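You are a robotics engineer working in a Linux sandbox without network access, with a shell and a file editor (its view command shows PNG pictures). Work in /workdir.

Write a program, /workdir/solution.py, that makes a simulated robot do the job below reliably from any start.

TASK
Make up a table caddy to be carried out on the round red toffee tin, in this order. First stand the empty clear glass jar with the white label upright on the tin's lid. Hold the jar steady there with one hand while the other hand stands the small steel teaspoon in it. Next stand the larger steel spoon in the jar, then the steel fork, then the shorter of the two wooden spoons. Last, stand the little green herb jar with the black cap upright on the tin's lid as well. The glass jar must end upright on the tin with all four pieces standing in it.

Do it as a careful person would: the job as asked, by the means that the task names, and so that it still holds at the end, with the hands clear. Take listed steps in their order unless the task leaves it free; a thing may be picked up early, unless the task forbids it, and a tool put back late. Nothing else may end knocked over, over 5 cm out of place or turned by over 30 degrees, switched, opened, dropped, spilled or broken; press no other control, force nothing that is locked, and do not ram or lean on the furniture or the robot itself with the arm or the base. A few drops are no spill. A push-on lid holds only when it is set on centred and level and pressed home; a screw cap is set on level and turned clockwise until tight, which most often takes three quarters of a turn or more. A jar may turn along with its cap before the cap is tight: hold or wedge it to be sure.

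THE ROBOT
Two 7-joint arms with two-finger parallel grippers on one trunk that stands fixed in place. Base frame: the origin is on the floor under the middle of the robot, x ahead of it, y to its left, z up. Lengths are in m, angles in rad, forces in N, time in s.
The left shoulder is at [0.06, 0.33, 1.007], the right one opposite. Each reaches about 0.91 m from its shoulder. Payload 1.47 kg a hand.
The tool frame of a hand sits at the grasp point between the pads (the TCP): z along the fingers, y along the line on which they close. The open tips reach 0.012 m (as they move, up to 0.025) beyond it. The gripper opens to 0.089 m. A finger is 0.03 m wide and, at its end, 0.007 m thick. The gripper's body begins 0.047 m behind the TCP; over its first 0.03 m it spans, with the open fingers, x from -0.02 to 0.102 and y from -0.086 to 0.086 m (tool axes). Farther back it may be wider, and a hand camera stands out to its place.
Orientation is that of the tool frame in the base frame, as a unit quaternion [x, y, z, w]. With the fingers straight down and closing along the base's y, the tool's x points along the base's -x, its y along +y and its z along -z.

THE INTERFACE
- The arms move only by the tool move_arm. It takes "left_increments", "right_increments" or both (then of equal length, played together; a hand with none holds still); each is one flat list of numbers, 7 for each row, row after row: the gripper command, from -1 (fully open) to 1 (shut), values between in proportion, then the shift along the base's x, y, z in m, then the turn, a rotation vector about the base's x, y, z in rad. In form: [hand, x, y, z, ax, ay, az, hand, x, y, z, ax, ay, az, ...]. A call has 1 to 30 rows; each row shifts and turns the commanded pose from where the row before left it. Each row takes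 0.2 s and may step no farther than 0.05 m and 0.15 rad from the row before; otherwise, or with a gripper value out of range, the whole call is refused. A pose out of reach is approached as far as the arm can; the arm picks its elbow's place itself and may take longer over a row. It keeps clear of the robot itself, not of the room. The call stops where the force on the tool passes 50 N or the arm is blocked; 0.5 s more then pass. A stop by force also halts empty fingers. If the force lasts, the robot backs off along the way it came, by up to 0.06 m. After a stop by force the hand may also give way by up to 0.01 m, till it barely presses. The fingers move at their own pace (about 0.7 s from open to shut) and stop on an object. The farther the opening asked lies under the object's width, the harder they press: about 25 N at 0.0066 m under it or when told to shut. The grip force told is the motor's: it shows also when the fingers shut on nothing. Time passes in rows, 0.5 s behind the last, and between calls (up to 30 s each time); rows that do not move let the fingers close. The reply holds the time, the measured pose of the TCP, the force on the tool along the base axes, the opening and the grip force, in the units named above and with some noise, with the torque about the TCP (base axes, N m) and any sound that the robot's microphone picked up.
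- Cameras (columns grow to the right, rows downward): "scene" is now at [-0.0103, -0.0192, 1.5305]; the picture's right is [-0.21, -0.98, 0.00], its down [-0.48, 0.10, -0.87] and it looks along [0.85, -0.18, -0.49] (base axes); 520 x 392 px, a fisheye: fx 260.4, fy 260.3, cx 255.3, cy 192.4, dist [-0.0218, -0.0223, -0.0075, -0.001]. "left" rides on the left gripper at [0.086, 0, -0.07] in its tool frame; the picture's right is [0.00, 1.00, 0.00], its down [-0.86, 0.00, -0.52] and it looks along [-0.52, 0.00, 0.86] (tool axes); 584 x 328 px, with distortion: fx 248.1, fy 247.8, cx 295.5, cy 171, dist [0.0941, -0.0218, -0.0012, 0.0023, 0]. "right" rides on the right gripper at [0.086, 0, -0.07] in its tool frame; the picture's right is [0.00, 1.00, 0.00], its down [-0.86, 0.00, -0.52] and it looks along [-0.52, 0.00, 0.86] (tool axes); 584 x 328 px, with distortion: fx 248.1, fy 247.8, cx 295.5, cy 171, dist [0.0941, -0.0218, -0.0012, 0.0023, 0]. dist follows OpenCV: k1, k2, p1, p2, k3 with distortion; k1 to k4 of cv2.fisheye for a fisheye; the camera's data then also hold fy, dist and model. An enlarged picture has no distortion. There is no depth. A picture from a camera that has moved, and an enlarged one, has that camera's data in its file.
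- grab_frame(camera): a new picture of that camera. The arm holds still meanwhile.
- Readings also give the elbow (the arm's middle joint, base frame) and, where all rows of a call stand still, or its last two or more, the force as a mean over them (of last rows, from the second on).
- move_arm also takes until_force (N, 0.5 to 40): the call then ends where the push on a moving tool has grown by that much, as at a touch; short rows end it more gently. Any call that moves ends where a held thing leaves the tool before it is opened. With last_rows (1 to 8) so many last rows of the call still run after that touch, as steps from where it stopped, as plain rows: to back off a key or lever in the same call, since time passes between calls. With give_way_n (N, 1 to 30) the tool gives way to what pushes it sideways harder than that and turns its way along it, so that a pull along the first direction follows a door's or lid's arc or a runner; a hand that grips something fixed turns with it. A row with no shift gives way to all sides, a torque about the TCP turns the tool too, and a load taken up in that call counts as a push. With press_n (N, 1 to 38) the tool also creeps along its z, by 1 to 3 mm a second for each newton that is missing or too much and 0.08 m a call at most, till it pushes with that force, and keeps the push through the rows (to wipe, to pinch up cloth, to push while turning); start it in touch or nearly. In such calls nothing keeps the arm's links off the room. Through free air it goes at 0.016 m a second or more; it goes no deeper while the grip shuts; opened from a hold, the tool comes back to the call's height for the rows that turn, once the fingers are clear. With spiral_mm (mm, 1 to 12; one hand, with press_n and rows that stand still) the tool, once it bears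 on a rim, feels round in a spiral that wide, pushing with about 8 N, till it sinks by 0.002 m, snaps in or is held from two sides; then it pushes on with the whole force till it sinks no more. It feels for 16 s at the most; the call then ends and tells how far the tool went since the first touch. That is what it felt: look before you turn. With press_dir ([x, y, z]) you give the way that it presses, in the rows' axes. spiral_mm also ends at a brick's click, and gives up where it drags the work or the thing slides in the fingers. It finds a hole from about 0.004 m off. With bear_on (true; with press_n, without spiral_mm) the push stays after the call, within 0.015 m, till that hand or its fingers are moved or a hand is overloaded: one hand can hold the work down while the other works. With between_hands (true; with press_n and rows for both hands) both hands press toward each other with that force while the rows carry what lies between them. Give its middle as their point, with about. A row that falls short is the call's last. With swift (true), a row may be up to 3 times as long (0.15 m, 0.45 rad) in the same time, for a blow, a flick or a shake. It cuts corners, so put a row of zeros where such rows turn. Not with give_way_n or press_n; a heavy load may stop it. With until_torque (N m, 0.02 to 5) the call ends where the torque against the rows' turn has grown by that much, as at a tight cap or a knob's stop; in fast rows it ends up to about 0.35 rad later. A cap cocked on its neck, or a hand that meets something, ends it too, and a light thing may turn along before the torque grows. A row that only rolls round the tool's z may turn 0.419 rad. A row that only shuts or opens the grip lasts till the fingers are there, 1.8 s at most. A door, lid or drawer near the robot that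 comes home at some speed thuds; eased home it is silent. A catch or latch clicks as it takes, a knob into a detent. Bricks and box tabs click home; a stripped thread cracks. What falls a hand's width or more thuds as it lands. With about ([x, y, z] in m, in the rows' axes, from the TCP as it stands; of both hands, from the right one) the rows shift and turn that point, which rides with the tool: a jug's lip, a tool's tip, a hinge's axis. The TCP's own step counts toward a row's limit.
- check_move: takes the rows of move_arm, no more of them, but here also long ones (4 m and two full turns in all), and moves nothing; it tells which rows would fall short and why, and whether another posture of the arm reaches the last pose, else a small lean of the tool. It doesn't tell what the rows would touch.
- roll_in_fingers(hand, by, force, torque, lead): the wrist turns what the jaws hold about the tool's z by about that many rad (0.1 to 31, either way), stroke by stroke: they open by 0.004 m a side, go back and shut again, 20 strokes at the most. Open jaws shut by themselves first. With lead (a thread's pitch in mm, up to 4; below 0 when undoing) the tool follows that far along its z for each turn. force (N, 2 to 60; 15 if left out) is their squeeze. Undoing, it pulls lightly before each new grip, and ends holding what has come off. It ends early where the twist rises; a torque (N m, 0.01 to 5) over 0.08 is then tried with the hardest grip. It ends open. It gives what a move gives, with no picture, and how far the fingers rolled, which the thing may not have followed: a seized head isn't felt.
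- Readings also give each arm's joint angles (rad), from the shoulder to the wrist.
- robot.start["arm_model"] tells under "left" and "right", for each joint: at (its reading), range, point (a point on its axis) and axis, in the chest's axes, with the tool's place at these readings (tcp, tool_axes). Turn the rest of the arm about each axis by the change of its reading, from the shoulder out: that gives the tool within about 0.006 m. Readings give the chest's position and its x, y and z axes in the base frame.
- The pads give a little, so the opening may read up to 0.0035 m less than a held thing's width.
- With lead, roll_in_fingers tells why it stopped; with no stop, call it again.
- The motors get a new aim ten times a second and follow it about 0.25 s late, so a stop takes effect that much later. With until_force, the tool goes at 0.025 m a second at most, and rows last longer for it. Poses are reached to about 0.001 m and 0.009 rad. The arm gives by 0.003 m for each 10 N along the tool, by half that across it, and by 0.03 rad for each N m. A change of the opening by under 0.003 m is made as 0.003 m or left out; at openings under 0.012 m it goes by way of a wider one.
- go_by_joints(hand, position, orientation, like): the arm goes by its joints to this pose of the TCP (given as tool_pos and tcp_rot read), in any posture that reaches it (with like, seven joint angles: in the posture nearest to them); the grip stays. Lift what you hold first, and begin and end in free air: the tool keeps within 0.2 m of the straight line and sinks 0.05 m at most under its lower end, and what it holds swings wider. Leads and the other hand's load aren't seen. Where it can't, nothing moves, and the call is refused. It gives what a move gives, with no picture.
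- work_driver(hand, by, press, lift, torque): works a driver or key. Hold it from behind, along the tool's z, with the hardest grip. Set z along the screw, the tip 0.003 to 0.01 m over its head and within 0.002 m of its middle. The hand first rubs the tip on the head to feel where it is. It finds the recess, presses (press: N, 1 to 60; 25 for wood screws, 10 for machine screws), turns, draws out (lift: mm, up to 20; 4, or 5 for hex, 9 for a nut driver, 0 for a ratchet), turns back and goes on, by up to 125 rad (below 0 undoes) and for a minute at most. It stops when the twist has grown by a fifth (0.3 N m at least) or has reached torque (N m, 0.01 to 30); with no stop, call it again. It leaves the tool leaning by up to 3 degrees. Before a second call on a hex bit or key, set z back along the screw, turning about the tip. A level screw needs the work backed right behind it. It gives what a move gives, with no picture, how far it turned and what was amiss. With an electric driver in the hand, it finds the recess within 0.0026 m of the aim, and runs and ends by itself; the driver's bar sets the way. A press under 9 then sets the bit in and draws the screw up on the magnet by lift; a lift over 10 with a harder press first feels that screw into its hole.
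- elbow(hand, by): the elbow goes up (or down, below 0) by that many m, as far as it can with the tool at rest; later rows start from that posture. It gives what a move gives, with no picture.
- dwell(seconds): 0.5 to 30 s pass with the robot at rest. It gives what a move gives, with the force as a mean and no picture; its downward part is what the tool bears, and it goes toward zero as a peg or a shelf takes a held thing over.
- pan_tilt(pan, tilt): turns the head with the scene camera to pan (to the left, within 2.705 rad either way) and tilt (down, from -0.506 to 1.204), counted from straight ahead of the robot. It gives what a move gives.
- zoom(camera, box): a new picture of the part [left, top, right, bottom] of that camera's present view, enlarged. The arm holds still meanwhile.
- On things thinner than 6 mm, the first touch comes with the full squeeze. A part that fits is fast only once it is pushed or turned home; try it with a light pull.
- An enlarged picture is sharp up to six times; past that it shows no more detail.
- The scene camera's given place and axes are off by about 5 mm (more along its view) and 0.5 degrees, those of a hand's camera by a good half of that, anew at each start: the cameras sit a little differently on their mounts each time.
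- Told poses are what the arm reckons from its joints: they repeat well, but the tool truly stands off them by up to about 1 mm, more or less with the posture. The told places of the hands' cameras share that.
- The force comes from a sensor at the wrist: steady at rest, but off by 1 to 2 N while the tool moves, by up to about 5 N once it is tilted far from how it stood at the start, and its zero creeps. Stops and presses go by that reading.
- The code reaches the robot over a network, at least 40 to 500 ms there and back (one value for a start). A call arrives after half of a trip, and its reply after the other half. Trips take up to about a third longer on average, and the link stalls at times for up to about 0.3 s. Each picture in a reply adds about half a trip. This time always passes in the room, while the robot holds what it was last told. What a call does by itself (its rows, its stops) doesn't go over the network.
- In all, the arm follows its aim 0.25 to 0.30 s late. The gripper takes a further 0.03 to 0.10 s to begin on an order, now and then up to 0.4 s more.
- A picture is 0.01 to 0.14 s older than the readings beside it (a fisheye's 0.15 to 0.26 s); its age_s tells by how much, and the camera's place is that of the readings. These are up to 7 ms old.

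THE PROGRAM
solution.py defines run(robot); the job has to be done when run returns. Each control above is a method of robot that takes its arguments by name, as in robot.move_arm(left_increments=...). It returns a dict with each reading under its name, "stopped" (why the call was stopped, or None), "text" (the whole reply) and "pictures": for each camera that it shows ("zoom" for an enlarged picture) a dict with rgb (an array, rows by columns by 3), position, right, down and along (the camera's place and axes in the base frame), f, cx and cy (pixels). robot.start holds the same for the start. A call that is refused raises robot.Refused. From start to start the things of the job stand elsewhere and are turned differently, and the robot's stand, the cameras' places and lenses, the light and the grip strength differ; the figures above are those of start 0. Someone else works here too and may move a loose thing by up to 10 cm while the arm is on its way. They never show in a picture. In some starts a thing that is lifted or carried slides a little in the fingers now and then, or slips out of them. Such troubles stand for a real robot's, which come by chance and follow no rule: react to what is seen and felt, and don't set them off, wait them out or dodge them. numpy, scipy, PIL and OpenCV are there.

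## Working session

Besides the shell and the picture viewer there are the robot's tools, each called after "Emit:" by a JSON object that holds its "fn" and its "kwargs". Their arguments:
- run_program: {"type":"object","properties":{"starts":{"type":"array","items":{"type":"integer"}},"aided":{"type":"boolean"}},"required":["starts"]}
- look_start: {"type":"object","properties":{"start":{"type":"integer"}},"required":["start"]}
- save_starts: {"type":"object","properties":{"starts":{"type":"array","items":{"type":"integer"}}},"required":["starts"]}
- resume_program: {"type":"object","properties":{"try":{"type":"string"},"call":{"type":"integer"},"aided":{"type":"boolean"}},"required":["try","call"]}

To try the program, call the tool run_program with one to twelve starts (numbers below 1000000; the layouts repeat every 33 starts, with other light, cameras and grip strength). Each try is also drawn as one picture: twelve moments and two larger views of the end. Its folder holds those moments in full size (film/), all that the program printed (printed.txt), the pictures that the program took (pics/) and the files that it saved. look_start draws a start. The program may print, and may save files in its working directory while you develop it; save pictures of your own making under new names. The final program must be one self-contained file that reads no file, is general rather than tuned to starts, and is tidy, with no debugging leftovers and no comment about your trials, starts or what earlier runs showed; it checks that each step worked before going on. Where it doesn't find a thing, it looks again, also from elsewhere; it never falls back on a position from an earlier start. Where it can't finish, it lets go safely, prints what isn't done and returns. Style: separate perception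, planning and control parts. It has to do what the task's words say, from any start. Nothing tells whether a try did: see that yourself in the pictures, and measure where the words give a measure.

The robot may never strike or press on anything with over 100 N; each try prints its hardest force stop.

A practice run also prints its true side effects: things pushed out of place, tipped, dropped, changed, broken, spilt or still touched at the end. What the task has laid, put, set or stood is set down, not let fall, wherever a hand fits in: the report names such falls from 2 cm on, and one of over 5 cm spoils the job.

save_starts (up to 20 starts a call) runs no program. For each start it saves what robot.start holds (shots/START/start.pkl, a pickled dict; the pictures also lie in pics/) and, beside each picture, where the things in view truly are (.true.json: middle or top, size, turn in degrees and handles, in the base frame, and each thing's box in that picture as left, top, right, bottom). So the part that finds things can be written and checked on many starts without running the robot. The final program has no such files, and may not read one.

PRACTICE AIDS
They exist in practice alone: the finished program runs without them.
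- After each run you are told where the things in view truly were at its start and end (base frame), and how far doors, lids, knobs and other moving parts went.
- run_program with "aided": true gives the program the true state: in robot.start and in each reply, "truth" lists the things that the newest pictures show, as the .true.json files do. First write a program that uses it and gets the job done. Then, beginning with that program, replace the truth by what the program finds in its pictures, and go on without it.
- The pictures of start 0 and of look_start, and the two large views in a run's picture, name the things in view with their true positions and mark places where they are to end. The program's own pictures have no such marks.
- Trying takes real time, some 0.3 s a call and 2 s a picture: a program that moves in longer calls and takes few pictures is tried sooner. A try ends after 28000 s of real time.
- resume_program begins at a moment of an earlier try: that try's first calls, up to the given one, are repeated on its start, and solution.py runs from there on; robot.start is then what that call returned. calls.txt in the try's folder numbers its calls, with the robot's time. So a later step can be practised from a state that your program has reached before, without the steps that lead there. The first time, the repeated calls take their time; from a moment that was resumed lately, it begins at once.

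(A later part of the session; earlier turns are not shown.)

```bash
J=/tmp/bash_jobs.1000/98281e30f908; cat $J/rc; cat $J/stdout $J/stderr; ls -la /tmp/p?.pkl /tmp/rep* /tmp/tr*; ps aux | grep -c "python3"
```

```text
0
tin of t s n21 miss0 t0.1 T [8.3 8.7 8.7 9. ] med 11.4 | F 0.4@[0.4, 0.17] 0.4@[0.4, 0.17] 0.4@[0.36, 0.17] -0.6:short -0.7:spice
tin of t h n25 miss0 t0.1 T [7.9 8.9 9.1 9.2] med 12.3 | F 1.2@[0.33, 0.02] 1.1@[0.28, -0.05] 1.1@[0.28, -0.05] 0.5:spice 0.3:salt 
glass ja s n15 miss7 t0.8 T [-7.3 -1.6 -1.6  0.9] med 5.0 | F 2.8@[0.45, -0.07] 2.0@[0.43, -0.04] 1.6@[0.81, 0.18] 2.1:salt  1.9:salt 
glass ja h n12 miss0 t0.8 T [5.5 8.3 8.5 9.5] med 11.0 | F 5.8@[0.44, -0.18] 4.9@[0.45, -0.18] 1.7@[0.46, -0.04] 2.2:tin o 2.2:tin o
spice ja s n21 miss21 t0.3 T [-11.7  -3.    2.6   3.9] med 4.7 | F 1.7@[0.8, -0.04] 1.0@[0.83, 0.17] 0.9@[0.89, 0.17] 0.0:salt  0.0:salt 
spice ja h n14 miss12 t0.2 T [-2.2  0.1  0.9  1.1] med 5.3 | F 1.9@[0.41, -0.06] 1.9@[0.41, -0.06] 1.9@[0.38, -0.06] 0.4:teasp 0.3:salt 
salt can s n17 miss6 t0.1 T [1.9 3.2 3.3 3.4] med 4.8 | F 1.9@[0.82, -0.05] 1.9@[0.89, -0.05] 1.9@[0.73, -0.05] 0.6:tin o 0.6:tin o
salt can h n11 miss11 t0.1 T [-18.5 -15.3 -12.5 -11.4] med -9.9 | F 2.7@[0.55, -0.25] 2.1@[0.61, -0.29] 2.1@[0.61, -0.29] 1.3:spice 1.2:tin o
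teaspoon s n18 miss18 t2.2 T [-30.4  -4.1  -2.1  -1.9] med -0.1 | F 6.0@[0.46, 0.13] 5.6@[0.46, 0.08] 4.9@[0.58, 0.14] 9.2:spoon 8.9:spoon
teaspoon h n35 miss23 t2.1 T [-2.2 -1.7  0.6  0.8] med 4.9 | F 7.8@[0.7, -0.3] 7.8@[0.7, -0.3] 7.7@[0.39, 0.14] 11.9:spoon 10.3:spoon
spoon    s n15 miss1 t2.2 T [5.7 5.8 6.6 7.1] med 8.3 | F 5.1@[0.45, 0.12] 5.0@[0.45, 0.11] 4.8@[0.44, 0.3] 2.3:tin o 2.2:tin o
spoon    h n25 miss2 t2.1 T [4.  6.2 7.1 7.4] med 11.3 | F 8.9@[0.5, 0.13] 7.8@[0.7, -0.28] 7.5@[0.46, 0.06] 9.1:fork 8.3:fork
fork     s n15 miss4 t2.2 T [-2.5  2.9  3.3  4.2] med 6.3 | F 5.3@[0.5, 0.55] 5.0@[0.65, 0.55] 5.0@[0.65, 0.55] 2.1:spoon 2.0:spoon
fork     h n24 miss2 t2.1 T [3.6 6.2 7.5 7.9] med 10.2 | F 8.1@[0.54, 0.18] 7.9@[0.54, 0.17] 7.6@[0.54, 0.17] 5.8:short 5.7:short
short wo s n15 miss4 t1.4 T [1.8 4.6 4.9 5.5] med 7.9 | F 7.4@[0.57, 0.09] 7.2@[0.41, -0.04] 7.1@[0.55, 0.1] 7.8:salt  7.7:salt 
short wo h n12 miss5 t1.3 T [2.2 5.3 6.3 6.6] med 7.3 | F 10.2@[0.77, -0.37] 10.0@[0.75, -0.4] 9.9@[0.39, 0.25] 6.0:tin o 6.0:spice
steel loss 2819
SPOON_CUES = (("handle", border, -9, 0.05), ("handle", coloured, -12, 0.09), ("handle edge", faint_edges, 22, 0.61), ("head", busy, 30, 0.68), ("head", border, -10, 0.21), ("head", tan, 10, 0.36), ("beyond", edges, 5, 0.03), ("beyond", odd, -8, 0.21), ("by the handle", faint_edges, 13, 0.19), ("by the handle", tan, -18, -0.00), ("by the head", faint_edges, 11, 0.32), ("by the head", coloured, -17, 0.05))
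FORK_CUES = (("handle", border, -32, 0.07), ("handle", coloured, -14, 0.22), ("handle edge", faint_edges, 24, 0.80), ("head", border, -40, 0.08), ("head edge", faint_edges, 27, 0.74), ("beyond", faint_edges, 3, 0.16), ("round", faint_edges, 18, 0.22), ("by the handle", faint_edges, 15, 0.43), ("by the handle", odd, -19, 0.06), ("by the handle", border, -26, 0.04), ("by the handle", coloured, -21, 0.05), ("by the head", coloured, -26, 0.07))
teasp s 17 T [-14.5  -9.9  -8.7  -8. ] -3.5 F [5.5 3.7 2.9 2.8] rival [-0.   0.8  2.2  3.3]
teasp h 90 T [-16.7 -13.7 -11.8 -11.8] 2.1 F [4.8 4.  3.5 2.7] rival [-8.  -1.3 -0.4  1.7]
spoon s 21 T [6.4 7.4 9.1 9.3] 10.9 F [2.5 2.4 1.9 1. ] rival [-0.2 -0.2  0.6  0.8]
spoon h 59 T [-7.2 -4.  -3.9 -3.8] 6.6 F [3.2 3.  2.9 2.9] rival [-3.5 -3.1 -3.  -2.5]
fork s 21 T [-9.6 -4.2  0.1  0.8] 4.8 F [8.9 7.7 7.7 6.8] rival [-6.5 -5.4 -4.8 -4.5]
fork h 54 T [-2.7 -0.7 -0.1 -0. ] 7.5 F [4.1 4.  3.9 3.4] rival [-2.1 -1.8 -1.3 -1.1]
[(('011_start41', 20), 'teas', np.float64(-16.7)), (('011_start36', 7), 'teas', np.float64(-14.5)), (('011_start36', 22), 'teas', np.float64(-13.7))] [(('010_start11', 6), 'fork', [0.5, 0.55], np.float64(8.9)), (('010_start11', 6), 'fork', [0.66, 0.55], np.float64(7.7)), (('010_start11', 6), 'fork', [0.66, 0.55], np.float64(7.7))]
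wood loss 512
WOOD_CUES = (("handle", faint_edges, 34, 0.85), ("handle", busy, -18, 0.26), ("handle", odd, 23, 0.92), ("handle", border, -37, 0.09), ("head", odd, 23, 0.84), ("head edge", faint_edges, 16, 0.52), ("beyond", border, -6, -0.00), ("round", coloured, -19, -0.01))
short s 21 T [0.7 2.  3.9 3.9] 5.8 F [ 0.  -0.3 -0.3 -0.4] rival [15.5 19.3 21.4]
short h 22 T [-4.6 -4.3 -3.4 -0.2] 3.3 F [1.4 1.2 0.8 0.8] rival [-2.4 -2.2 -2.2 -1.4]
[(('007_start19', 10), 'shor', np.float64(-4.6)), (('010_start3', 104), 'shor', np.float64(-4.3)), (('010_start19', 144), 'shor', np.float64(-3.4))] [(('011_start41', 11), 'shor', [0.54, 0.18], np.float64(1.4)), (('011_start41', 11), 'shor', [0.54, 0.17], np.float64(1.2)), (('011_start41', 11), 'shor', [0.54, 0.29], np.float64(0.8))]
glass loss 1771
GLASS_CUES = (("foot", tinted, 20, 0.57), ("foot", odd, -13, 0.17), ("inside", faint_edges, 18, 0.40), ("inside", coloured, -19, 0.04), ("outline", faint_edges, 14, 0.55), ("outside", odd, -8, 0.24), ("body", tinted, 23, 0.59), ("body", border, -15, 0.07), ("body", odd, 16, 0.25))
glass s 15 T [-11.8  -4.5  -3.7  -1. ] 1.4 F [0.2 0.2 0.2 0.1] rival [9.2 9.2]
glass h 53 T [-14.8 -13.3 -13.  -10.7] 6.5 F [2.6 1.9 1.8 1.7] rival []
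[(('010_start11', 38), 'glas', np.float64(-14.8)), (('007_start4', 30), 'glas', np.float64(-13.3)), (('010_start3', 39), 'glas', np.float64(-13.0))] [(('011_start36', 10), 'glas', [0.69, -0.1], np.float64(2.6)), (('011_start36', 10), 'glas', [0.69, -0.07], np.float64(1.9)), (('011_start36', 19), 'glas', [0.62, -0.01], np.float64(1.8))]
herb loss 1395
HERB_CUES = (("rim", faint_edges, 23, 0.63), ("rim", dark, 18, 0.86), ("rim", tan, -25, 0.05), ("top", faint_edges, 26, 0.28), ("top", coloured, -34, 0.06), ("top", tan, -33, 0.05), ("outline", faint_edges, 25, 0.65), ("body", tan, -25, 0.02))
herb  s 29 T [-15.6  -9.6  -4.9   0.5] 3.4 F [5.8 2.6 0.8 0.3] rival [32.3 34.6 36.3]
herb  h 21 T [-1.9 -0.8 -0.2  0.1] 4.8 F [4.2 4.2 4.2 4.2] rival []
[(('011_start48', 5), 'spic', np.float64(-15.6)), (('011_start53', 5), 'spic', np.float64(-9.6)), (('011_start38', 6), 'spic', np.float64(-4.9))] [(('011_start56', 6), 'spic', [0.85, -0.01], np.float64(5.8)), (('011_start43', 22), 'spic', [0.41, -0.06], np.float64(4.2)), (('011_start43', 22), 'spic', [0.41, -0.06], np.float64(4.2))]
salt loss 609
SALT_CUES = (("top", dark, 19, 0.90), ("outline", faint_edges, 18, 0.46), ("outside", coloured, -18, -0.03), ("body", tan, 19, 0.73), ("body", dark, -20, 0.03))
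salt  s 21 T [-4.   0.6  1.3  2.3] 3.8 F [0.4 0.3 0.2 0.2] rival [5.1 5.5 6.7]
[(('010_start3', 99), 'salt', np.float64(-4.0)), (('010_start3', 81), 'salt', np.float64(0.6)), (('011_start41', 5), 'salt', np.float64(1.3))] [(('011_start36', 7), 'salt', [0.9, 0.18], np.float64(0.4)), (('011_start48', 5), 'salt', [0.83, 0.18], np.float64(0.3)), (('011_start53', 5), 'salt', [0.42, -0.06], np.float64(0.2))]

real	25m58.483s
user	47m48.601s
sys	0m59.235s
-rw-r--r-- 1 agent agent 536805 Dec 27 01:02 /tmp/p1.pkl
-rw-r--r-- 1 agent agent 205809 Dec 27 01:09 /tmp/p2.pkl
-rw-r--r-- 1 agent agent 539635 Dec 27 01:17 /tmp/p3.pkl
-rw-r--r-- 1 agent agent 544162 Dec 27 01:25 /tmp/p4.pkl
-rw-r--r-- 1 agent agent 544476 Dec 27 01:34 /tmp/p5.pkl
-rw-r--r-- 1 agent agent   2109 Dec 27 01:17 /tmp/rep3.txt
-rw-r--r-- 1 agent agent   2130 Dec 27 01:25 /tmp/rep4.txt
-rw-r--r-- 1 agent agent   2130 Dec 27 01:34 /tmp/rep5.txt
-rw-r--r-- 1 agent agent   1098 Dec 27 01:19 /tmp/tr3.txt
-rw-r--r-- 1 agent agent   1132 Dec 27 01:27 /tmp/tr4.txt
-rw-r--r-- 1 agent agent   4625 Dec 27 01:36 /tmp/tr5.txt
2
```

```bash
cd /workdir; ls; wc -l src/* dev/*.py; cat src/a_head.py src/b_see.py
```

```text
__pycache__
dev
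pics
runs
shots
solution.py
src
start0
   234 src/a_head.py
   266 src/b_see.py
    39 src/b_see2.py
   369 src/c_plan.py
   187 src/d_control.py
   211 src/e_job.py
    36 dev/aid.py
    64 dev/base.py
    42 dev/cand.py
    35 dev/common.py
    73 dev/data.py
    11 dev/dbg1.py
    30 dev/exp1.py
    49 dev/exp2.py
   110 dev/exp3.py
    16 dev/exp4.py
    43 dev/fake.py
    31 dev/k2.py
    32 dev/kin.py
    27 dev/lg.py
    18 dev/logger.py
    18 dev/showf.py
  1360 dev/sol.py
    53 dev/train.py
    57 dev/train2.py
    79 dev/train3.py
    16 dev/util.py
     8 dev/xa.py
  3514 total
"""Make up a table caddy on the toffee tin.

The glass jar is stood on the tin's lid, the teaspoon (while the other hand holds the jar), the
spoon, the fork and the short wooden spoon are stood in it, and the herb jar is stood beside it.

Parts: geometry, perception (pictures to things), planning (things to routes), control (routes to
robot calls) and the job itself. Lengths are in m, angles in rad, all in the base frame.
"""
from dataclasses import dataclass, replace
from enum import Enum
from functools import lru_cache
from itertools import product

import cv2
import numpy as np
from scipy.optimize import minimize
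from scipy.spatial.transform import Rotation

# ======================================================================================
# The things and their measures
# ======================================================================================

WORKTOP = 0.91            # height of the worktop; every pick and set-down ends by touch
CUPBOARD_FRONT, CUPBOARD_BOTTOM = 0.53, 1.45      # the wall cupboards keep within these


@dataclass(frozen=True, eq=False)
class Shape:
    """A vessel. Its cross-section is a superellipse: round at power 2, squarer above that."""
    name: str
    outline: tuple        # (height, half width) from the foot up
    power: float = 2.0

    @property
    def height(self):
        return self.outline[-1][0]

    @property
    def radius(self):
        return max(half for _, half in self.outline)

    @property
    def reach(self):
        """From its axis to a corner."""
        return self.radius * 2 ** (0.5 - 1 / self.power)

    def wall(self, heights, angles):
        """Points of its wall in its own frame."""
        heights, angles = np.broadcast_arrays(heights, angles)
        cos, sin = np.cos(angles), np.sin(angles)
        out = np.interp(heights, *zip(*self.outline)) / (abs(cos) ** self.power + abs(sin) ** self.power) ** (1 / self.power)
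        return np.stack([out * cos, out * sin, heights], -1)

    @lru_cache(maxsize=None)
    def corners(self, sides):
        heights = np.array([height for height, _ in self.outline])[:, None]
        return self.wall(heights, np.arange(sides) * 2 * np.pi / sides).reshape(-1, 3)


TIN = Shape("toffee tin", ((0.0, 0.093), (0.078, 0.095)))
GLASS = Shape("glass jar", ((0.0, 0.039), (0.005, 0.042), (0.088, 0.042), (0.097, 0.036), (0.114, 0.036)), 3.25)
HERB = Shape("herb jar", ((0.0, 0.0195), (0.068, 0.0195), (0.078, 0.017), (0.098, 0.017)))
SALT = Shape("salt canister", ((0.0, 0.033), (0.145, 0.034)))
LID = WORKTOP + TIN.height


@dataclass(frozen=True, eq=False)
class Kind:
    """A piece of cutlery. Its foot is the end that goes down into the jar."""
    name: str
    outline: tuple        # (distance from the foot, half width, height when it lies) along it
    neck: float           # distance from the foot at which head and handle meet
    grips: tuple          # distances from the foot at which it may be pinched, best first
    wooden: bool = False

    @property
    def length(self):
        return self.outline[-1][0]

    def profile(self, along):
        """Half width and height at these distances from the foot."""
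        table = np.array(self.outline)
        return np.interp(along, table[:, 0], table[:, 1]), np.interp(along, table[:, 0], table[:, 2])


TEASPOON = Kind("teaspoon", (
    (0.0, 0.002, 0.012), (0.003, 0.006, 0.012), (0.011, 0.0115, 0.011), (0.023, 0.0145, 0.010),
    (0.034, 0.013, 0.010), (0.042, 0.008, 0.010), (0.047, 0.003, 0.011), (0.090, 0.0038, 0.008),
    (0.130, 0.0047, 0.003), (0.137, 0.004, 0.002), (0.140, 0.001, 0.002)), 0.047, (0.116, 0.122, 0.108))
SPOON = Kind("spoon", (
    (0.0, 0.003, 0.016), (0.004, 0.009, 0.016), (0.015, 0.016, 0.015), (0.031, 0.0195, 0.013),
    (0.046, 0.017, 0.013), (0.057, 0.010, 0.013), (0.063, 0.003, 0.014), (0.120, 0.005, 0.010),
    (0.176, 0.006, 0.004), (0.185, 0.005, 0.003), (0.189, 0.001, 0.003)), 0.063, (0.136, 0.150, 0.165, 0.120))
FORK = Kind("fork", (
    (0.0, 0.0115, 0.020), (0.025, 0.012, 0.008), (0.052, 0.0125, 0.003), (0.062, 0.0115, 0.006),
    (0.074, 0.006, 0.011), (0.085, 0.003, 0.013), (0.135, 0.0047, 0.008), (0.183, 0.0056, 0.003),
    (0.191, 0.0046, 0.002), (0.195, 0.001, 0.002)), 0.085, (0.138, 0.152, 0.168, 0.122))
WOODEN_SPOON = Kind("short wooden spoon", (
    (0.0, 0.004, 0.0055), (0.003, 0.0056, 0.0055), (0.187, 0.005, 0.0065), (0.191, 0.011, 0.0065),
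    (0.202, 0.0175, 0.0065), (0.216, 0.020, 0.0065), (0.231, 0.017, 0.0065), (0.242, 0.009, 0.0065),
    (0.246, 0.002, 0.0065)), 0.187, (0.160, 0.145, 0.130), wooden=True)
KINDS = (TEASPOON, SPOON, FORK, WOODEN_SPOON)

# ======================================================================================
# Geometry
# ======================================================================================

UP = np.array([0.0, 0.0, 1.0])
deg = np.radians


def heading(azimuth):
    return np.array([np.cos(azimuth), np.sin(azimuth), 0.0])


def azimuth_of(vector):
    return float(np.arctan2(vector[1], vector[0]))


def nearest_angle(angle, to, period=2 * np.pi):
    return to + (angle - to + period / 2) % period - period / 2


def at_height(point, z):
    return np.array([point[0], point[1], z], float)


def apart(a, b):
    """Level distance between two points."""
    return float(np.hypot(a[0] - b[0], a[1] - b[1]))


def turn_between(first, second):
    return Rotation.from_matrix(second @ first.T).as_rotvec()


@dataclass(frozen=True, eq=False)
class Pose:
    """A hand whose fingers close level. They lean from straight down toward the azimuth, which is
    also the camera's side. The azimuth is not wrapped: it tells how the wrist is wound."""
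    point: np.ndarray
    azimuth: float
    lean: float

    @property
    def axes(self):
        ahead, sin, cos = heading(self.azimuth), np.sin(self.lean), np.cos(self.lean)
        return np.column_stack([ahead * cos + UP * sin, [ahead[1], -ahead[0], 0.0], ahead * sin - UP * cos])

    def moved(self, shift):
        return replace(self, point=self.point + shift)

    def at(self, z):
        return replace(self, point=at_height(self.point, z))

    def placing(self, local, target):
        """The same bearing, moved so that a point of the tool frame lies at the target."""
        return replace(self, point=target - self.axes @ local)

    def to_base(self, local):
        return self.point + local @ self.axes.T

    def to_tool(self, points):
        return (points - self.point) @ self.axes


@dataclass(frozen=True, eq=False)
class Vessel:
    """A vessel at its spot (the point of the surface under its middle). The yaw is the way that a
    face looks, or, if it has fallen over, the way that its top points."""
    shape: Shape
    spot: np.ndarray
    yaw: float = 0.0
    fallen: bool = False

    @property
    def what(self):
        return self.shape

    @property
    def axes(self):
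        ahead, side = heading(self.yaw), heading(self.yaw + np.pi / 2)
        return np.column_stack([-UP, side, ahead] if self.fallen else [ahead, side, UP])

    @property
    def foot(self):
        if self.fallen:
            return self.spot + self.shape.radius * UP - self.shape.height / 2 * heading(self.yaw)
        return self.spot

    def to_base(self, local):
        return self.foot + local @ self.axes.T

    def on_axis(self, height):
        return self.foot + np.multiply.outer(height, self.axes[:, 2])

    def hull(self, sides=8):
        return self.to_base(self.shape.corners(sides))

    @property
    def period(self):
        """The turn after which it looks the same again."""
        return 2 * np.pi if self.fallen else np.pi / 2 if self.shape.power > 2 else 0.0


@dataclass(frozen=True, eq=False)
class Piece:
    """A lying piece at its spot (the point of the surface under its middle). Its foot points to the yaw."""
    kind: Kind
    spot: np.ndarray
    yaw: float
    period = 2 * np.pi

    @property
    def what(self):
        return self.kind

    def to_base(self, local):
        return self.spot + local @ np.array([heading(self.yaw), heading(self.yaw + np.pi / 2), UP])

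    def spine(self, along):
        """Points of its middle line at these distances from the foot."""
        along = np.asarray(along, float)
        ahead = (self.kind.length / 2 - along)[..., None] * heading(self.yaw)
        return self.spot + ahead + self.kind.profile(along)[1][..., None] * UP


def shifted(thing, shift):
    return replace(thing, spot=thing.spot + shift)


def agree(first, second, within):
    """Whether two sightings of a vessel show it in the same place and stance."""
    return first.fallen == second.fallen and np.linalg.norm(first.spot - second.spot) < within

# ======================================================================================
# Perception: pictures and their layers
# ======================================================================================


def smooth(image, sigma):
    return cv2.GaussianBlur(image, (0, 0), sigma)


def ramp(values, low, high):
    return np.clip((values - low) / (high - low), 0.0, 1.0)


class View:
    """An enlarged, and so undistorted, picture with its camera."""

    def __init__(self, picture):
        self.place = np.array(picture["position"], float)
        self.axes = Rotation.from_matrix([picture["right"], picture["down"], picture["along"]]).as_matrix()
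        self.focal, self.centre = picture["f"], np.array([picture["cx"], picture["cy"]], np.float32)
        self.scale = self.focal / (self.place[2] - WORKTOP)       # about so many pixels to a metre
        self.rgb = np.ascontiguousarray(picture["rgb"], np.uint8)
        self.colour = np.log(smooth(self.rgb.astype(np.float32), 0.7) + 8)
        pixels = self.colour[::4, ::4].reshape(-1, 3)
        lit = pixels[pixels.mean(1) > np.median(pixels.mean(1))]
        self.colour -= np.median(lit[np.ptp(lit, axis=1) <= np.median(np.ptp(lit, axis=1))], axis=0)
        self.visible = np.ones(self.rgb.shape[:2], np.float32)
        self.layers = {}

    def to_camera(self, points):
        return ((points - self.place) @ self.axes.T).astype(np.float32)

    def project(self, points):
        seen = self.to_camera(points)
        return seen[..., :2] * (self.focal / np.maximum(seen[..., 2:], 0.01)) + self.centre

    def shows(self, point, margin=0.0):
        pixel, (height, width) = self.project(point), self.visible.shape
        return bool(np.all(np.abs(pixel - [width / 2, height / 2]) < np.array([width, height]) / 2 + margin * self.scale))

    def hide(self, points):
        """Leave out of account what lies within the outline of these points."""
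        outline = cv2.convexHull(np.round(self.project(points)).astype(np.int32))
        cv2.fillConvexPoly(self.visible, outline, 0.0)
        cv2.polylines(self.visible, [outline], True, 0.0, 5)
        self.layers = {key: layer for key, layer in self.layers.items() if callable(key)}

    def drawn(self, draw):
        """What a function draws from the picture."""
        if draw not in self.layers:
            self.layers[draw] = draw(self)
        return self.layers[draw]

    def layer(self, draw, blur):
        """The same where it is visible, blurred by a length, with the visibility as a last channel."""
        if (draw, blur) not in self.layers:
            layer = np.dstack([self.drawn(draw), np.ones_like(self.visible)]).astype(np.float32)
            self.layers[draw, blur] = smooth(layer * self.visible[..., None], max(blur * self.scale, 0.3))
        return self.layers[draw, blur]


def structure(view):
    """The local direction of edges as a doubled angle, in which a step up counts like a step down, and their strength."""
    across, down = (cv2.Scharr(view.colour, -1, *order) / 32 for order in ((1, 0), (0, 1)))
    return smooth(np.dstack([part.mean(2) for part in (down ** 2 - across ** 2, -2 * across * down, down ** 2 + across ** 2)]), 0.8)


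def edges(view, least=0.06):
    tensor = view.drawn(structure)
    return tensor[..., :2] / (tensor[..., 2:] + least ** 2)


def faint_edges(view):
    return edges(view, 0.025)


def busy(view):
    strength = view.drawn(structure)[..., 2]
    return strength / (strength + 0.1 ** 2)


def red(view):
    r, g, b = cv2.split(view.colour)
    return ramp(r - np.maximum(g, b), 0.1, 1.0) * ramp(g - b, 0.6, 0.3)


def green(view):
    r, g, b = cv2.split(view.colour)
    return ramp(g - b, 0.15, 0.45) * ramp(g - r, -0.2, -0.05)


def tan(view):
    r, g, b = cv2.split(view.colour)
    return ramp(r - b, 0.15, 0.45) * ramp(r - g, 0.6, 0.45) * ramp(r - g, 0.02, 0.1)


def coloured(view):
    return ramp(np.ptp(view.colour, axis=2), 0.15, 0.45)


def dark(view):
    return ramp(view.colour.max(2), -0.4, -0.9)


def tinted(view):
    """Glass gives what lies behind it a slight cast of green."""
    tint = smooth(view.colour @ np.float32([-0.35, 1.0, -0.65]), 1.5)
    return ramp(tint, -0.03, 0.07) * (1 - view.drawn(coloured))


def surface(view):
    """The picture without the things that are narrower than a few fingers."""
    return np.log(cv2.medianBlur(view.rgb, min(int(0.03 * view.scale), 60) * 2 + 1).astype(np.float32) + 20)


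def odd(view):
    """How far a pixel's colour is from that of the surface round it."""
    change = np.log(smooth(view.rgb.astype(np.float32), 0.7) + 20) - view.drawn(surface)
    return ramp(np.abs(change).max(2) + np.ptp(change, axis=2), 0.1, 0.5)


def border(view):
    """Where two surfaces meet."""
    window = np.ones((int(0.008 * view.scale) * 2 + 1,) * 2, np.uint8)
    return ramp(cv2.morphologyEx(view.drawn(surface), cv2.MORPH_GRADIENT, window).max(2), 0.1, 0.5)


# ======================================================================================
# Perception: how the things look
# ======================================================================================


def resampled(line, count, measure=None):
    """Points at even steps along a line, by its own length or by that of its picture."""
    run = np.r_[0.0, np.cumsum(np.linalg.norm(np.diff(line if measure is None else measure, axis=0), axis=1))]
    return np.column_stack([np.interp(np.linspace(0.0, run[-1], count), run, part) for part in line.T])


def segments(*lines):
    """The steps of lines, each as its two ends."""
    return np.concatenate([np.stack([line[:-1], line[1:]], 1) for line in lines])


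@lru_cache(maxsize=None)
def cutlery_parts(kind, count):
    def lines(start, end, points, share=1.0, margin=0.0):
        along = np.linspace(start, end, points)
        half, height = kind.profile(along)
        return [np.column_stack([kind.length / 2 - along, side * (share * half + margin), height]) for side in (-1, 1)]

    head, handle = [(0.0, kind.neck), (kind.neck, kind.length)][::-1 if kind.wooden else 1]
    return {"handle": segments(*lines(*handle, count // 4, 0.4)), "handle edge": segments(*lines(*handle, count // 4)),
            "head": segments(*lines(*head, count // 5, 0.6)), "head edge": segments(*lines(*head, count // 4)),
            "beyond": segments(*lines(-0.02, -0.005, count // 10), *lines(kind.length + 0.005, kind.length + 0.02, count // 10)),
            "ends": segments(*lines(0.002, 0.016, count // 10, 0.6), *lines(kind.length - 0.016, kind.length - 0.002, count // 10, 0.6)),
            "round": segments(*lines(0.0, kind.length, count // 4, margin=0.016)),
            "by the handle": segments(*lines(*handle, count // 5, margin=0.007)),
            "by the head": segments(*lines(*head, count // 5, margin=0.006))}


@lru_cache(maxsize=None)
def vessel_parts(shape, count):
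    def ring(height, share):
        return segments(shape.wall(height, np.linspace(0.0, 2 * np.pi, count)) * [share, share, 1.0])

    return {"rim": ring(shape.height, 0.99), "band": ring(shape.height, 0.9), "band edge": ring(shape.height, 0.79),
            "top": ring(shape.height, 0.66), "foot": ring(0.003, 0.95)}


def parts_of(view, thing, count):
    """The lines, on and round a thing, along which it is looked for, with about so many steps round it."""
    if isinstance(thing, Piece):
        return {name: thing.to_base(part) for name, part in cutlery_parts(thing.kind, count).items()}
    wall = thing.hull(48)
    pixels = view.project(wall)
    corners = cv2.convexHull(pixels, returnPoints=False)[:, 0]
    corners = np.r_[corners, corners[0]]
    outline = resampled(wall[corners], count, pixels[corners])
    outward = np.cross(np.gradient(outline, axis=0), outline - view.place)
    outward /= np.linalg.norm(outward, axis=1, keepdims=True)
    axis = thing.on_axis(np.linspace(0.05, 0.6, 5) * thing.shape.height)
    beside = np.cross(thing.axes[:, 2], axis[2] - view.place)
    beside *= thing.shape.radius / max(np.linalg.norm(beside), 1e-9)
    return {**{name: thing.to_base(part) for name, part in vessel_parts(thing.shape, count).items()},
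            **{name: segments(outline + out * outward)
               for name, out in (("inside", -0.007), ("outline", 0.0), ("just outside", 0.003), ("outside", 0.008))},
            "body": segments(*(axis + share * beside for share in (-0.75, -0.25, 0.25, 0.75)))}


# A cue is a part, a layer, a weight, and the layer's level there that speaks neither for nor against the thing.
TIN_CUES = (("band", red, 12, 0.5), ("top", red, -6, 0.3), ("band edge", edges, 4, 0.3), ("outline", edges, 4, 0.3))
GLASS_CUES = (("foot", tinted, 20, 0.57), ("foot", odd, -13, 0.17), ("inside", faint_edges, 18, 0.40), ("inside", coloured, -19, 0.04), ("outline", faint_edges, 14, 0.55), ("outside", odd, -8, 0.24), ("body", tinted, 23, 0.59), ("body", border, -15, 0.07), ("body", odd, 16, 0.25))
HERB_CUES = (("rim", faint_edges, 23, 0.63), ("rim", dark, 18, 0.86), ("rim", tan, -25, 0.05), ("top", faint_edges, 26, 0.28), ("top", coloured, -34, 0.06), ("top", tan, -33, 0.05), ("outline", faint_edges, 25, 0.65), ("body", tan, -25, 0.02))
SALT_CUES = (("top", dark, 19, 0.90), ("outline", faint_edges, 18, 0.46), ("outside", coloured, -18, -0.03), ("body", tan, 19, 0.73), ("body", dark, -20, 0.03))
SPOON_CUES = (("handle", border, -9, 0.05), ("handle", coloured, -12, 0.09), ("handle edge", faint_edges, 22, 0.61), ("head", busy, 30, 0.68), ("head", border, -10, 0.21), ("head", tan, 10, 0.36), ("beyond", edges, 5, 0.03), ("beyond", odd, -8, 0.21), ("by the handle", faint_edges, 13, 0.19), ("by the handle", tan, -18, -0.00), ("by the head", faint_edges, 11, 0.32), ("by the head", coloured, -17, 0.05))
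FORK_CUES = (("handle", border, -32, 0.07), ("handle", coloured, -14, 0.22), ("handle edge", faint_edges, 24, 0.80), ("head", border, -40, 0.08), ("head edge", faint_edges, 27, 0.74), ("beyond", faint_edges, 3, 0.16), ("round", faint_edges, 18, 0.22), ("by the handle", faint_edges, 15, 0.43), ("by the handle", odd, -19, 0.06), ("by the handle", border, -26, 0.04), ("by the handle", coloured, -21, 0.05), ("by the head", coloured, -26, 0.07))
WOOD_CUES = (("handle", faint_edges, 34, 0.85), ("handle", busy, -18, 0.26), ("handle", odd, 23, 0.92), ("handle", border, -37, 0.09), ("head", odd, 23, 0.84), ("head edge", faint_edges, 16, 0.52), ("beyond", border, -6, -0.00), ("round", coloured, -19, -0.01))
CUES = {TIN: TIN_CUES, GLASS: GLASS_CUES, HERB: HERB_CUES, SALT: SALT_CUES,
        TEASPOON: SPOON_CUES, SPOON: SPOON_CUES, FORK: FORK_CUES, WOODEN_SPOON: WOOD_CUES}

# ======================================================================================
# Perception: finding the things
# ======================================================================================


def means_along(view, steps, layer, shifts, blur):
    """A layer's mean along the steps of a line (for edges: of those that run its way), and how much
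    of the line is visible, for each shift of it."""
    ends, moves = view.to_camera(steps), (shifts @ view.axes.T).astype(np.float32)
    points = ends.mean(1)
    zoom = np.float32(view.focal) / np.maximum(points[:, 2] + moves[:, 2:], 0.01)
    columns, rows = ((points[:, i] + moves[:, i:i + 1]) * zoom + view.centre[i] for i in (0, 1))
    samples = cv2.remap(view.layer(layer, blur), columns, rows, cv2.INTER_LINEAR)
    factors = np.zeros((*samples.shape[1:], 2), np.float32)
    factors[:, 0, 0] = factors[:, -1, 1] = 1.0
    if samples.shape[2] == 3:
        run = np.diff(ends[..., :2] / np.maximum(ends[..., 2:], 0.01), axis=1)[:, 0]
        angle = 2 * np.arctan2(run[:, 1], run[:, 0])
        factors[:, 0, 0], factors[:, 1, 0] = np.cos(angle), np.sin(angle)
    return (samples.reshape(len(shifts), -1) @ factors.reshape(-1, 2)).T / len(steps)


def ratings(view, thing, shifts, blur, count):
    """How much the picture speaks for the thing, for each shift of it. What is hidden counts for nothing."""
    parts, total = parts_of(view, thing, count), 0.0
    for part, layer, weight, level in CUES[thing.what]:
        mean, visible = means_along(view, parts[part], layer, shifts, blur)
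        total = total + weight * (mean - level * visible)
    return total


@lru_cache(maxsize=None)
def level_grid(reach, step):
    offsets = np.arange(-round(reach / step), round(reach / step) + 1) * step
    return np.array([(x, y, 0.0) for x in offsets for y in offsets])


def best_fit(view, things, shifts, blur, count=120):
    """Of these things, each moved by any of the shifts, the one that fits best, with its rating."""
    table = np.array([ratings(view, thing, shifts, blur, count) for thing in things])
    which, shift = np.unravel_index(table.argmax(), table.shape)
    return float(table[which, shift]), shifted(things[which], shifts[shift])


def refined(view, thing, reach=0.006):
    """The best fit near a thing's place and yaw, with its rating."""
    turns = np.linspace(-1.0, 1.0, 7) if thing.period else np.zeros(1)
    swing = 0.1 if isinstance(thing, Piece) else 0.25
    for step, blur, share in ((0.002, 0.0012, 1.0), (0.001, 0.0006, 0.4), (0.0004, 0.0006, 0.15)):
        turned = [replace(thing, yaw=thing.yaw + turn) for turn in swing * share * turns]
        rating, thing = best_fit(view, turned, level_grid(reach, step), blur)
        reach = 2 * step
    return rating, thing


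def sightings(view, examples, anchors, count=6):
    """The best fits of the examples, turned any way, in the squares round the anchors."""
    shifts, rough = level_grid(0.06, 0.006), []
    for example, anchor in product(examples, anchors):
        if view.shows(anchor, 0.02):
            step = 0.13 if isinstance(example, Piece) else 0.26
            yaws = np.arange(0.0, max(example.period - step / 2, 0.01), step)
            rough.append(best_fit(view, [replace(example, spot=anchor, yaw=yaw) for yaw in yaws], shifts, 0.002, 30))
    rough.sort(key=lambda entry: -entry[0])
    return sorted((refined(view, thing) for _, thing in rough[:count]), key=lambda entry: -entry[0])
```

```bash
cd /workdir; cat src/b_see2.py dev/aid.py dev/build.sh dev/logger.py
```

```text
# ======================================================================================
# Perception: the cameras
# ======================================================================================


def finger_lines(gap):
    """The outlines of the two finger tips as the hand's camera sees them, in the tool frame."""
    half, tip = gap / 2 + 0.0012, finger_reach(gap)
    line = np.array([(-0.015, half, tip - 0.034), (-0.015, half, tip - 0.0005), (0.015, half, tip - 0.0005),
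                     (0.015, half + 0.007, tip), (0.015, half + 0.007, tip - 0.014), (0.015, half + 0.008, tip - 0.028)])
    return [resampled(line * [1, side, 1], 34) for side in (-1, 1)]


def finger_outlines(gap):
    """Points that enclose each finger with its links, in the tool frame."""
    half, tip = gap / 2, finger_reach(gap)
    return [np.array([(x, side * (half + out), tip - back) for x in (-0.015, 0.015)
                      for out, back in ((0.0, 0.0), (0.008, 0.0), (0.0, 0.06), (0.03, 0.04))]) for side in (-1, 1)]


class HandCamera:
    """It sits a little off its told place; where it sees its own fingers tells how far."""
    OFFSETS = np.array(list(product(np.arange(-18, 19) * 0.0006, repeat=3)))

    def __init__(self):
        self.evidence = -20.0 * (self.OFFSETS ** 2).sum(1)

    def view(self, picture, point, axes, gap):
        view = View(picture)
        if gap > FULL_OPENING - 0.002:
            steps = point + segments(*finger_lines(gap)) @ axes.T
            self.evidence += np.concatenate([means_along(view, steps, faint_edges, -part @ axes.T, 0.0006)[0]
                                             for part in np.array_split(self.OFFSETS, 4)])
        view.place = view.place + axes @ self.OFFSETS[self.evidence.argmax()]
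        for outline in finger_outlines(gap):
            view.hide(point + outline @ axes.T)
        return view


class Sight:
    NAMES={TIN:'tin of toffees',GLASS:'glass jar',HERB:'spice jar',SALT:'salt canister',**{k:k.name for k in KINDS}}
    def __init__(s,link): s.link=link; s.T={}; s.note(link.readings); s.head=None
    def note(s,r):
        for t in r.get('truth',[]):
            if 'centre' in t: s.T[t['name']]=t
    def turn_head(s):
        s.link.call('pan_tilt',pan=0.0,tilt=0.8); s.head=View(s.link.call('grab_frame',camera='scene')['pictures']['scene'])
    def close_up(s,point,half):
        uv=s.head.project(point); h=half/np.linalg.norm(point-s.head.place)*s.head.focal[0]
        s.note(s.link.call('zoom',camera='scene',box=[int(v) for v in (*(uv-h),*(uv+h))]))
    def hand_view(s,arm): s.note(s.link.call('grab_frame',camera=arm.side))
    def get(s,w):
        t=s.T.get(s.NAMES[w])
        if not t: return None
        spot=at_height(t['centre'],WORKTOP if t['foot_top_z'][0]<0.96 else LID); yaw=deg(t['yaw'])
        if isinstance(w,Kind): return Piece(w,spot,yaw+(np.pi/2 if w.wooden else 0))
        if t.get('tilt',0)>60:
            top=s.T.get('glass jar top')
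            return Vessel(w,spot,azimuth_of(np.array(t['centre'])-top['centre']) if w is GLASS else yaw,True)
        return Vessel(w,spot,yaw)
    def survey(s,wanted):
        s.close_up(np.array([0.56,-0.15,WORKTOP+0.03]),0.27); s.close_up(np.array([0.5,0.25,WORKTOP]),0.27)
        return {w:s.get(w) for w in (TIN,SALT,*wanted) if s.get(w)}
    def close_look(s,arm,thing):
        s.hand_view(arm); t=s.get(thing.kind if isinstance(thing,Piece) else thing.shape)
        return t if np.linalg.norm(t.spot-thing.spot)<0.02 else None
    def check(s,tin):
        s.close_up(tin.spot+0.1*UP,0.17); t=s.get(TIN); return t if agree(t,tin,0.008) else None
    def held_spine(s,kind,spine,looks):
        t=s.T[kind.name]; print('held',kind.name,(1e3*(looks[-1][1].to_tool(np.array(t['centre']))-spine[4])).round(0),t.get('tilt'),t['foot_top_z'],'foot expected %.3f'%looks[-1][1].to_base(spine[0])[2]); return spine
    def is_free(s,P):
        o=np.array(s.T['salt canister']['centre'] if 'salt canister' in s.T else s.T['salt lid']['centre'])[:2]-[0.678,-0.062]; x,y=(P[:,:2]-o).T
        return bool(np.all((x>0.37)&(y>-0.215)&(y<0.45)&(x<np.where(y<-0.12,0.76,0.57))))
#!/bin/bash
cd /workdir
see=$(ls src/b_*.py)
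case $1 in
 aid) cat src/a_head.py $see dev/aid.py src/c_plan.py src/d_control.py src/e_job.py dev/logger.py > solution.py;;
 exp) cat src/a_head.py $see dev/aid.py src/c_plan.py src/d_control.py src/e_job.py $2 dev/logger.py > solution.py;;
 real) cat src/a_head.py $see src/c_plan.py src/d_control.py src/e_job.py $2 dev/logger.py > solution.py;;
 log) cat src/a_head.py $see src/c_plan.py src/d_control.py src/e_job.py dev/logger.py > solution.py;;
 final) cat src/a_head.py $see src/c_plan.py src/d_control.py src/e_job.py > solution.py;;
esac
python3 -m py_compile solution.py && cp solution.py dev/sol.py


class _Logged:
    def __init__(s,robot):
        s._r=robot; s.start=robot.start; s.Refused=robot.Refused; s._f=open('log.jsonl','w'); s._n=0; s._put('start',{},robot.start)
    def _put(s,name,k,r):
        import json,sys,time
        f=sys._getframe(2); st=[]
        while f: st.append(f.f_code.co_name+':'+str(f.f_lineno)); f=f.f_back
        d={a:b for a,b in r.items() if a not in('pictures','text','arm_model')}
        d.update(n=s._n,call=name,args={a:(len(b)//7 if a.endswith('increments') else b) for a,b in k.items()},stack=st,pics=list(r.get('pictures',{})),heard=[l for l in r.get('text','').split('\n') if 'heard' in l],cpu=time.process_time())
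        s._f.write(json.dumps(d,default=lambda o:o.tolist())+'\n'); s._f.flush(); s._n+=1
    def __getattr__(s,name):
        def f(**k):
            r=getattr(s._r,name)(**k); s._put(name,k,r); return r
        return f
_run=run
def run(robot): _run(_Logged(robot))
```

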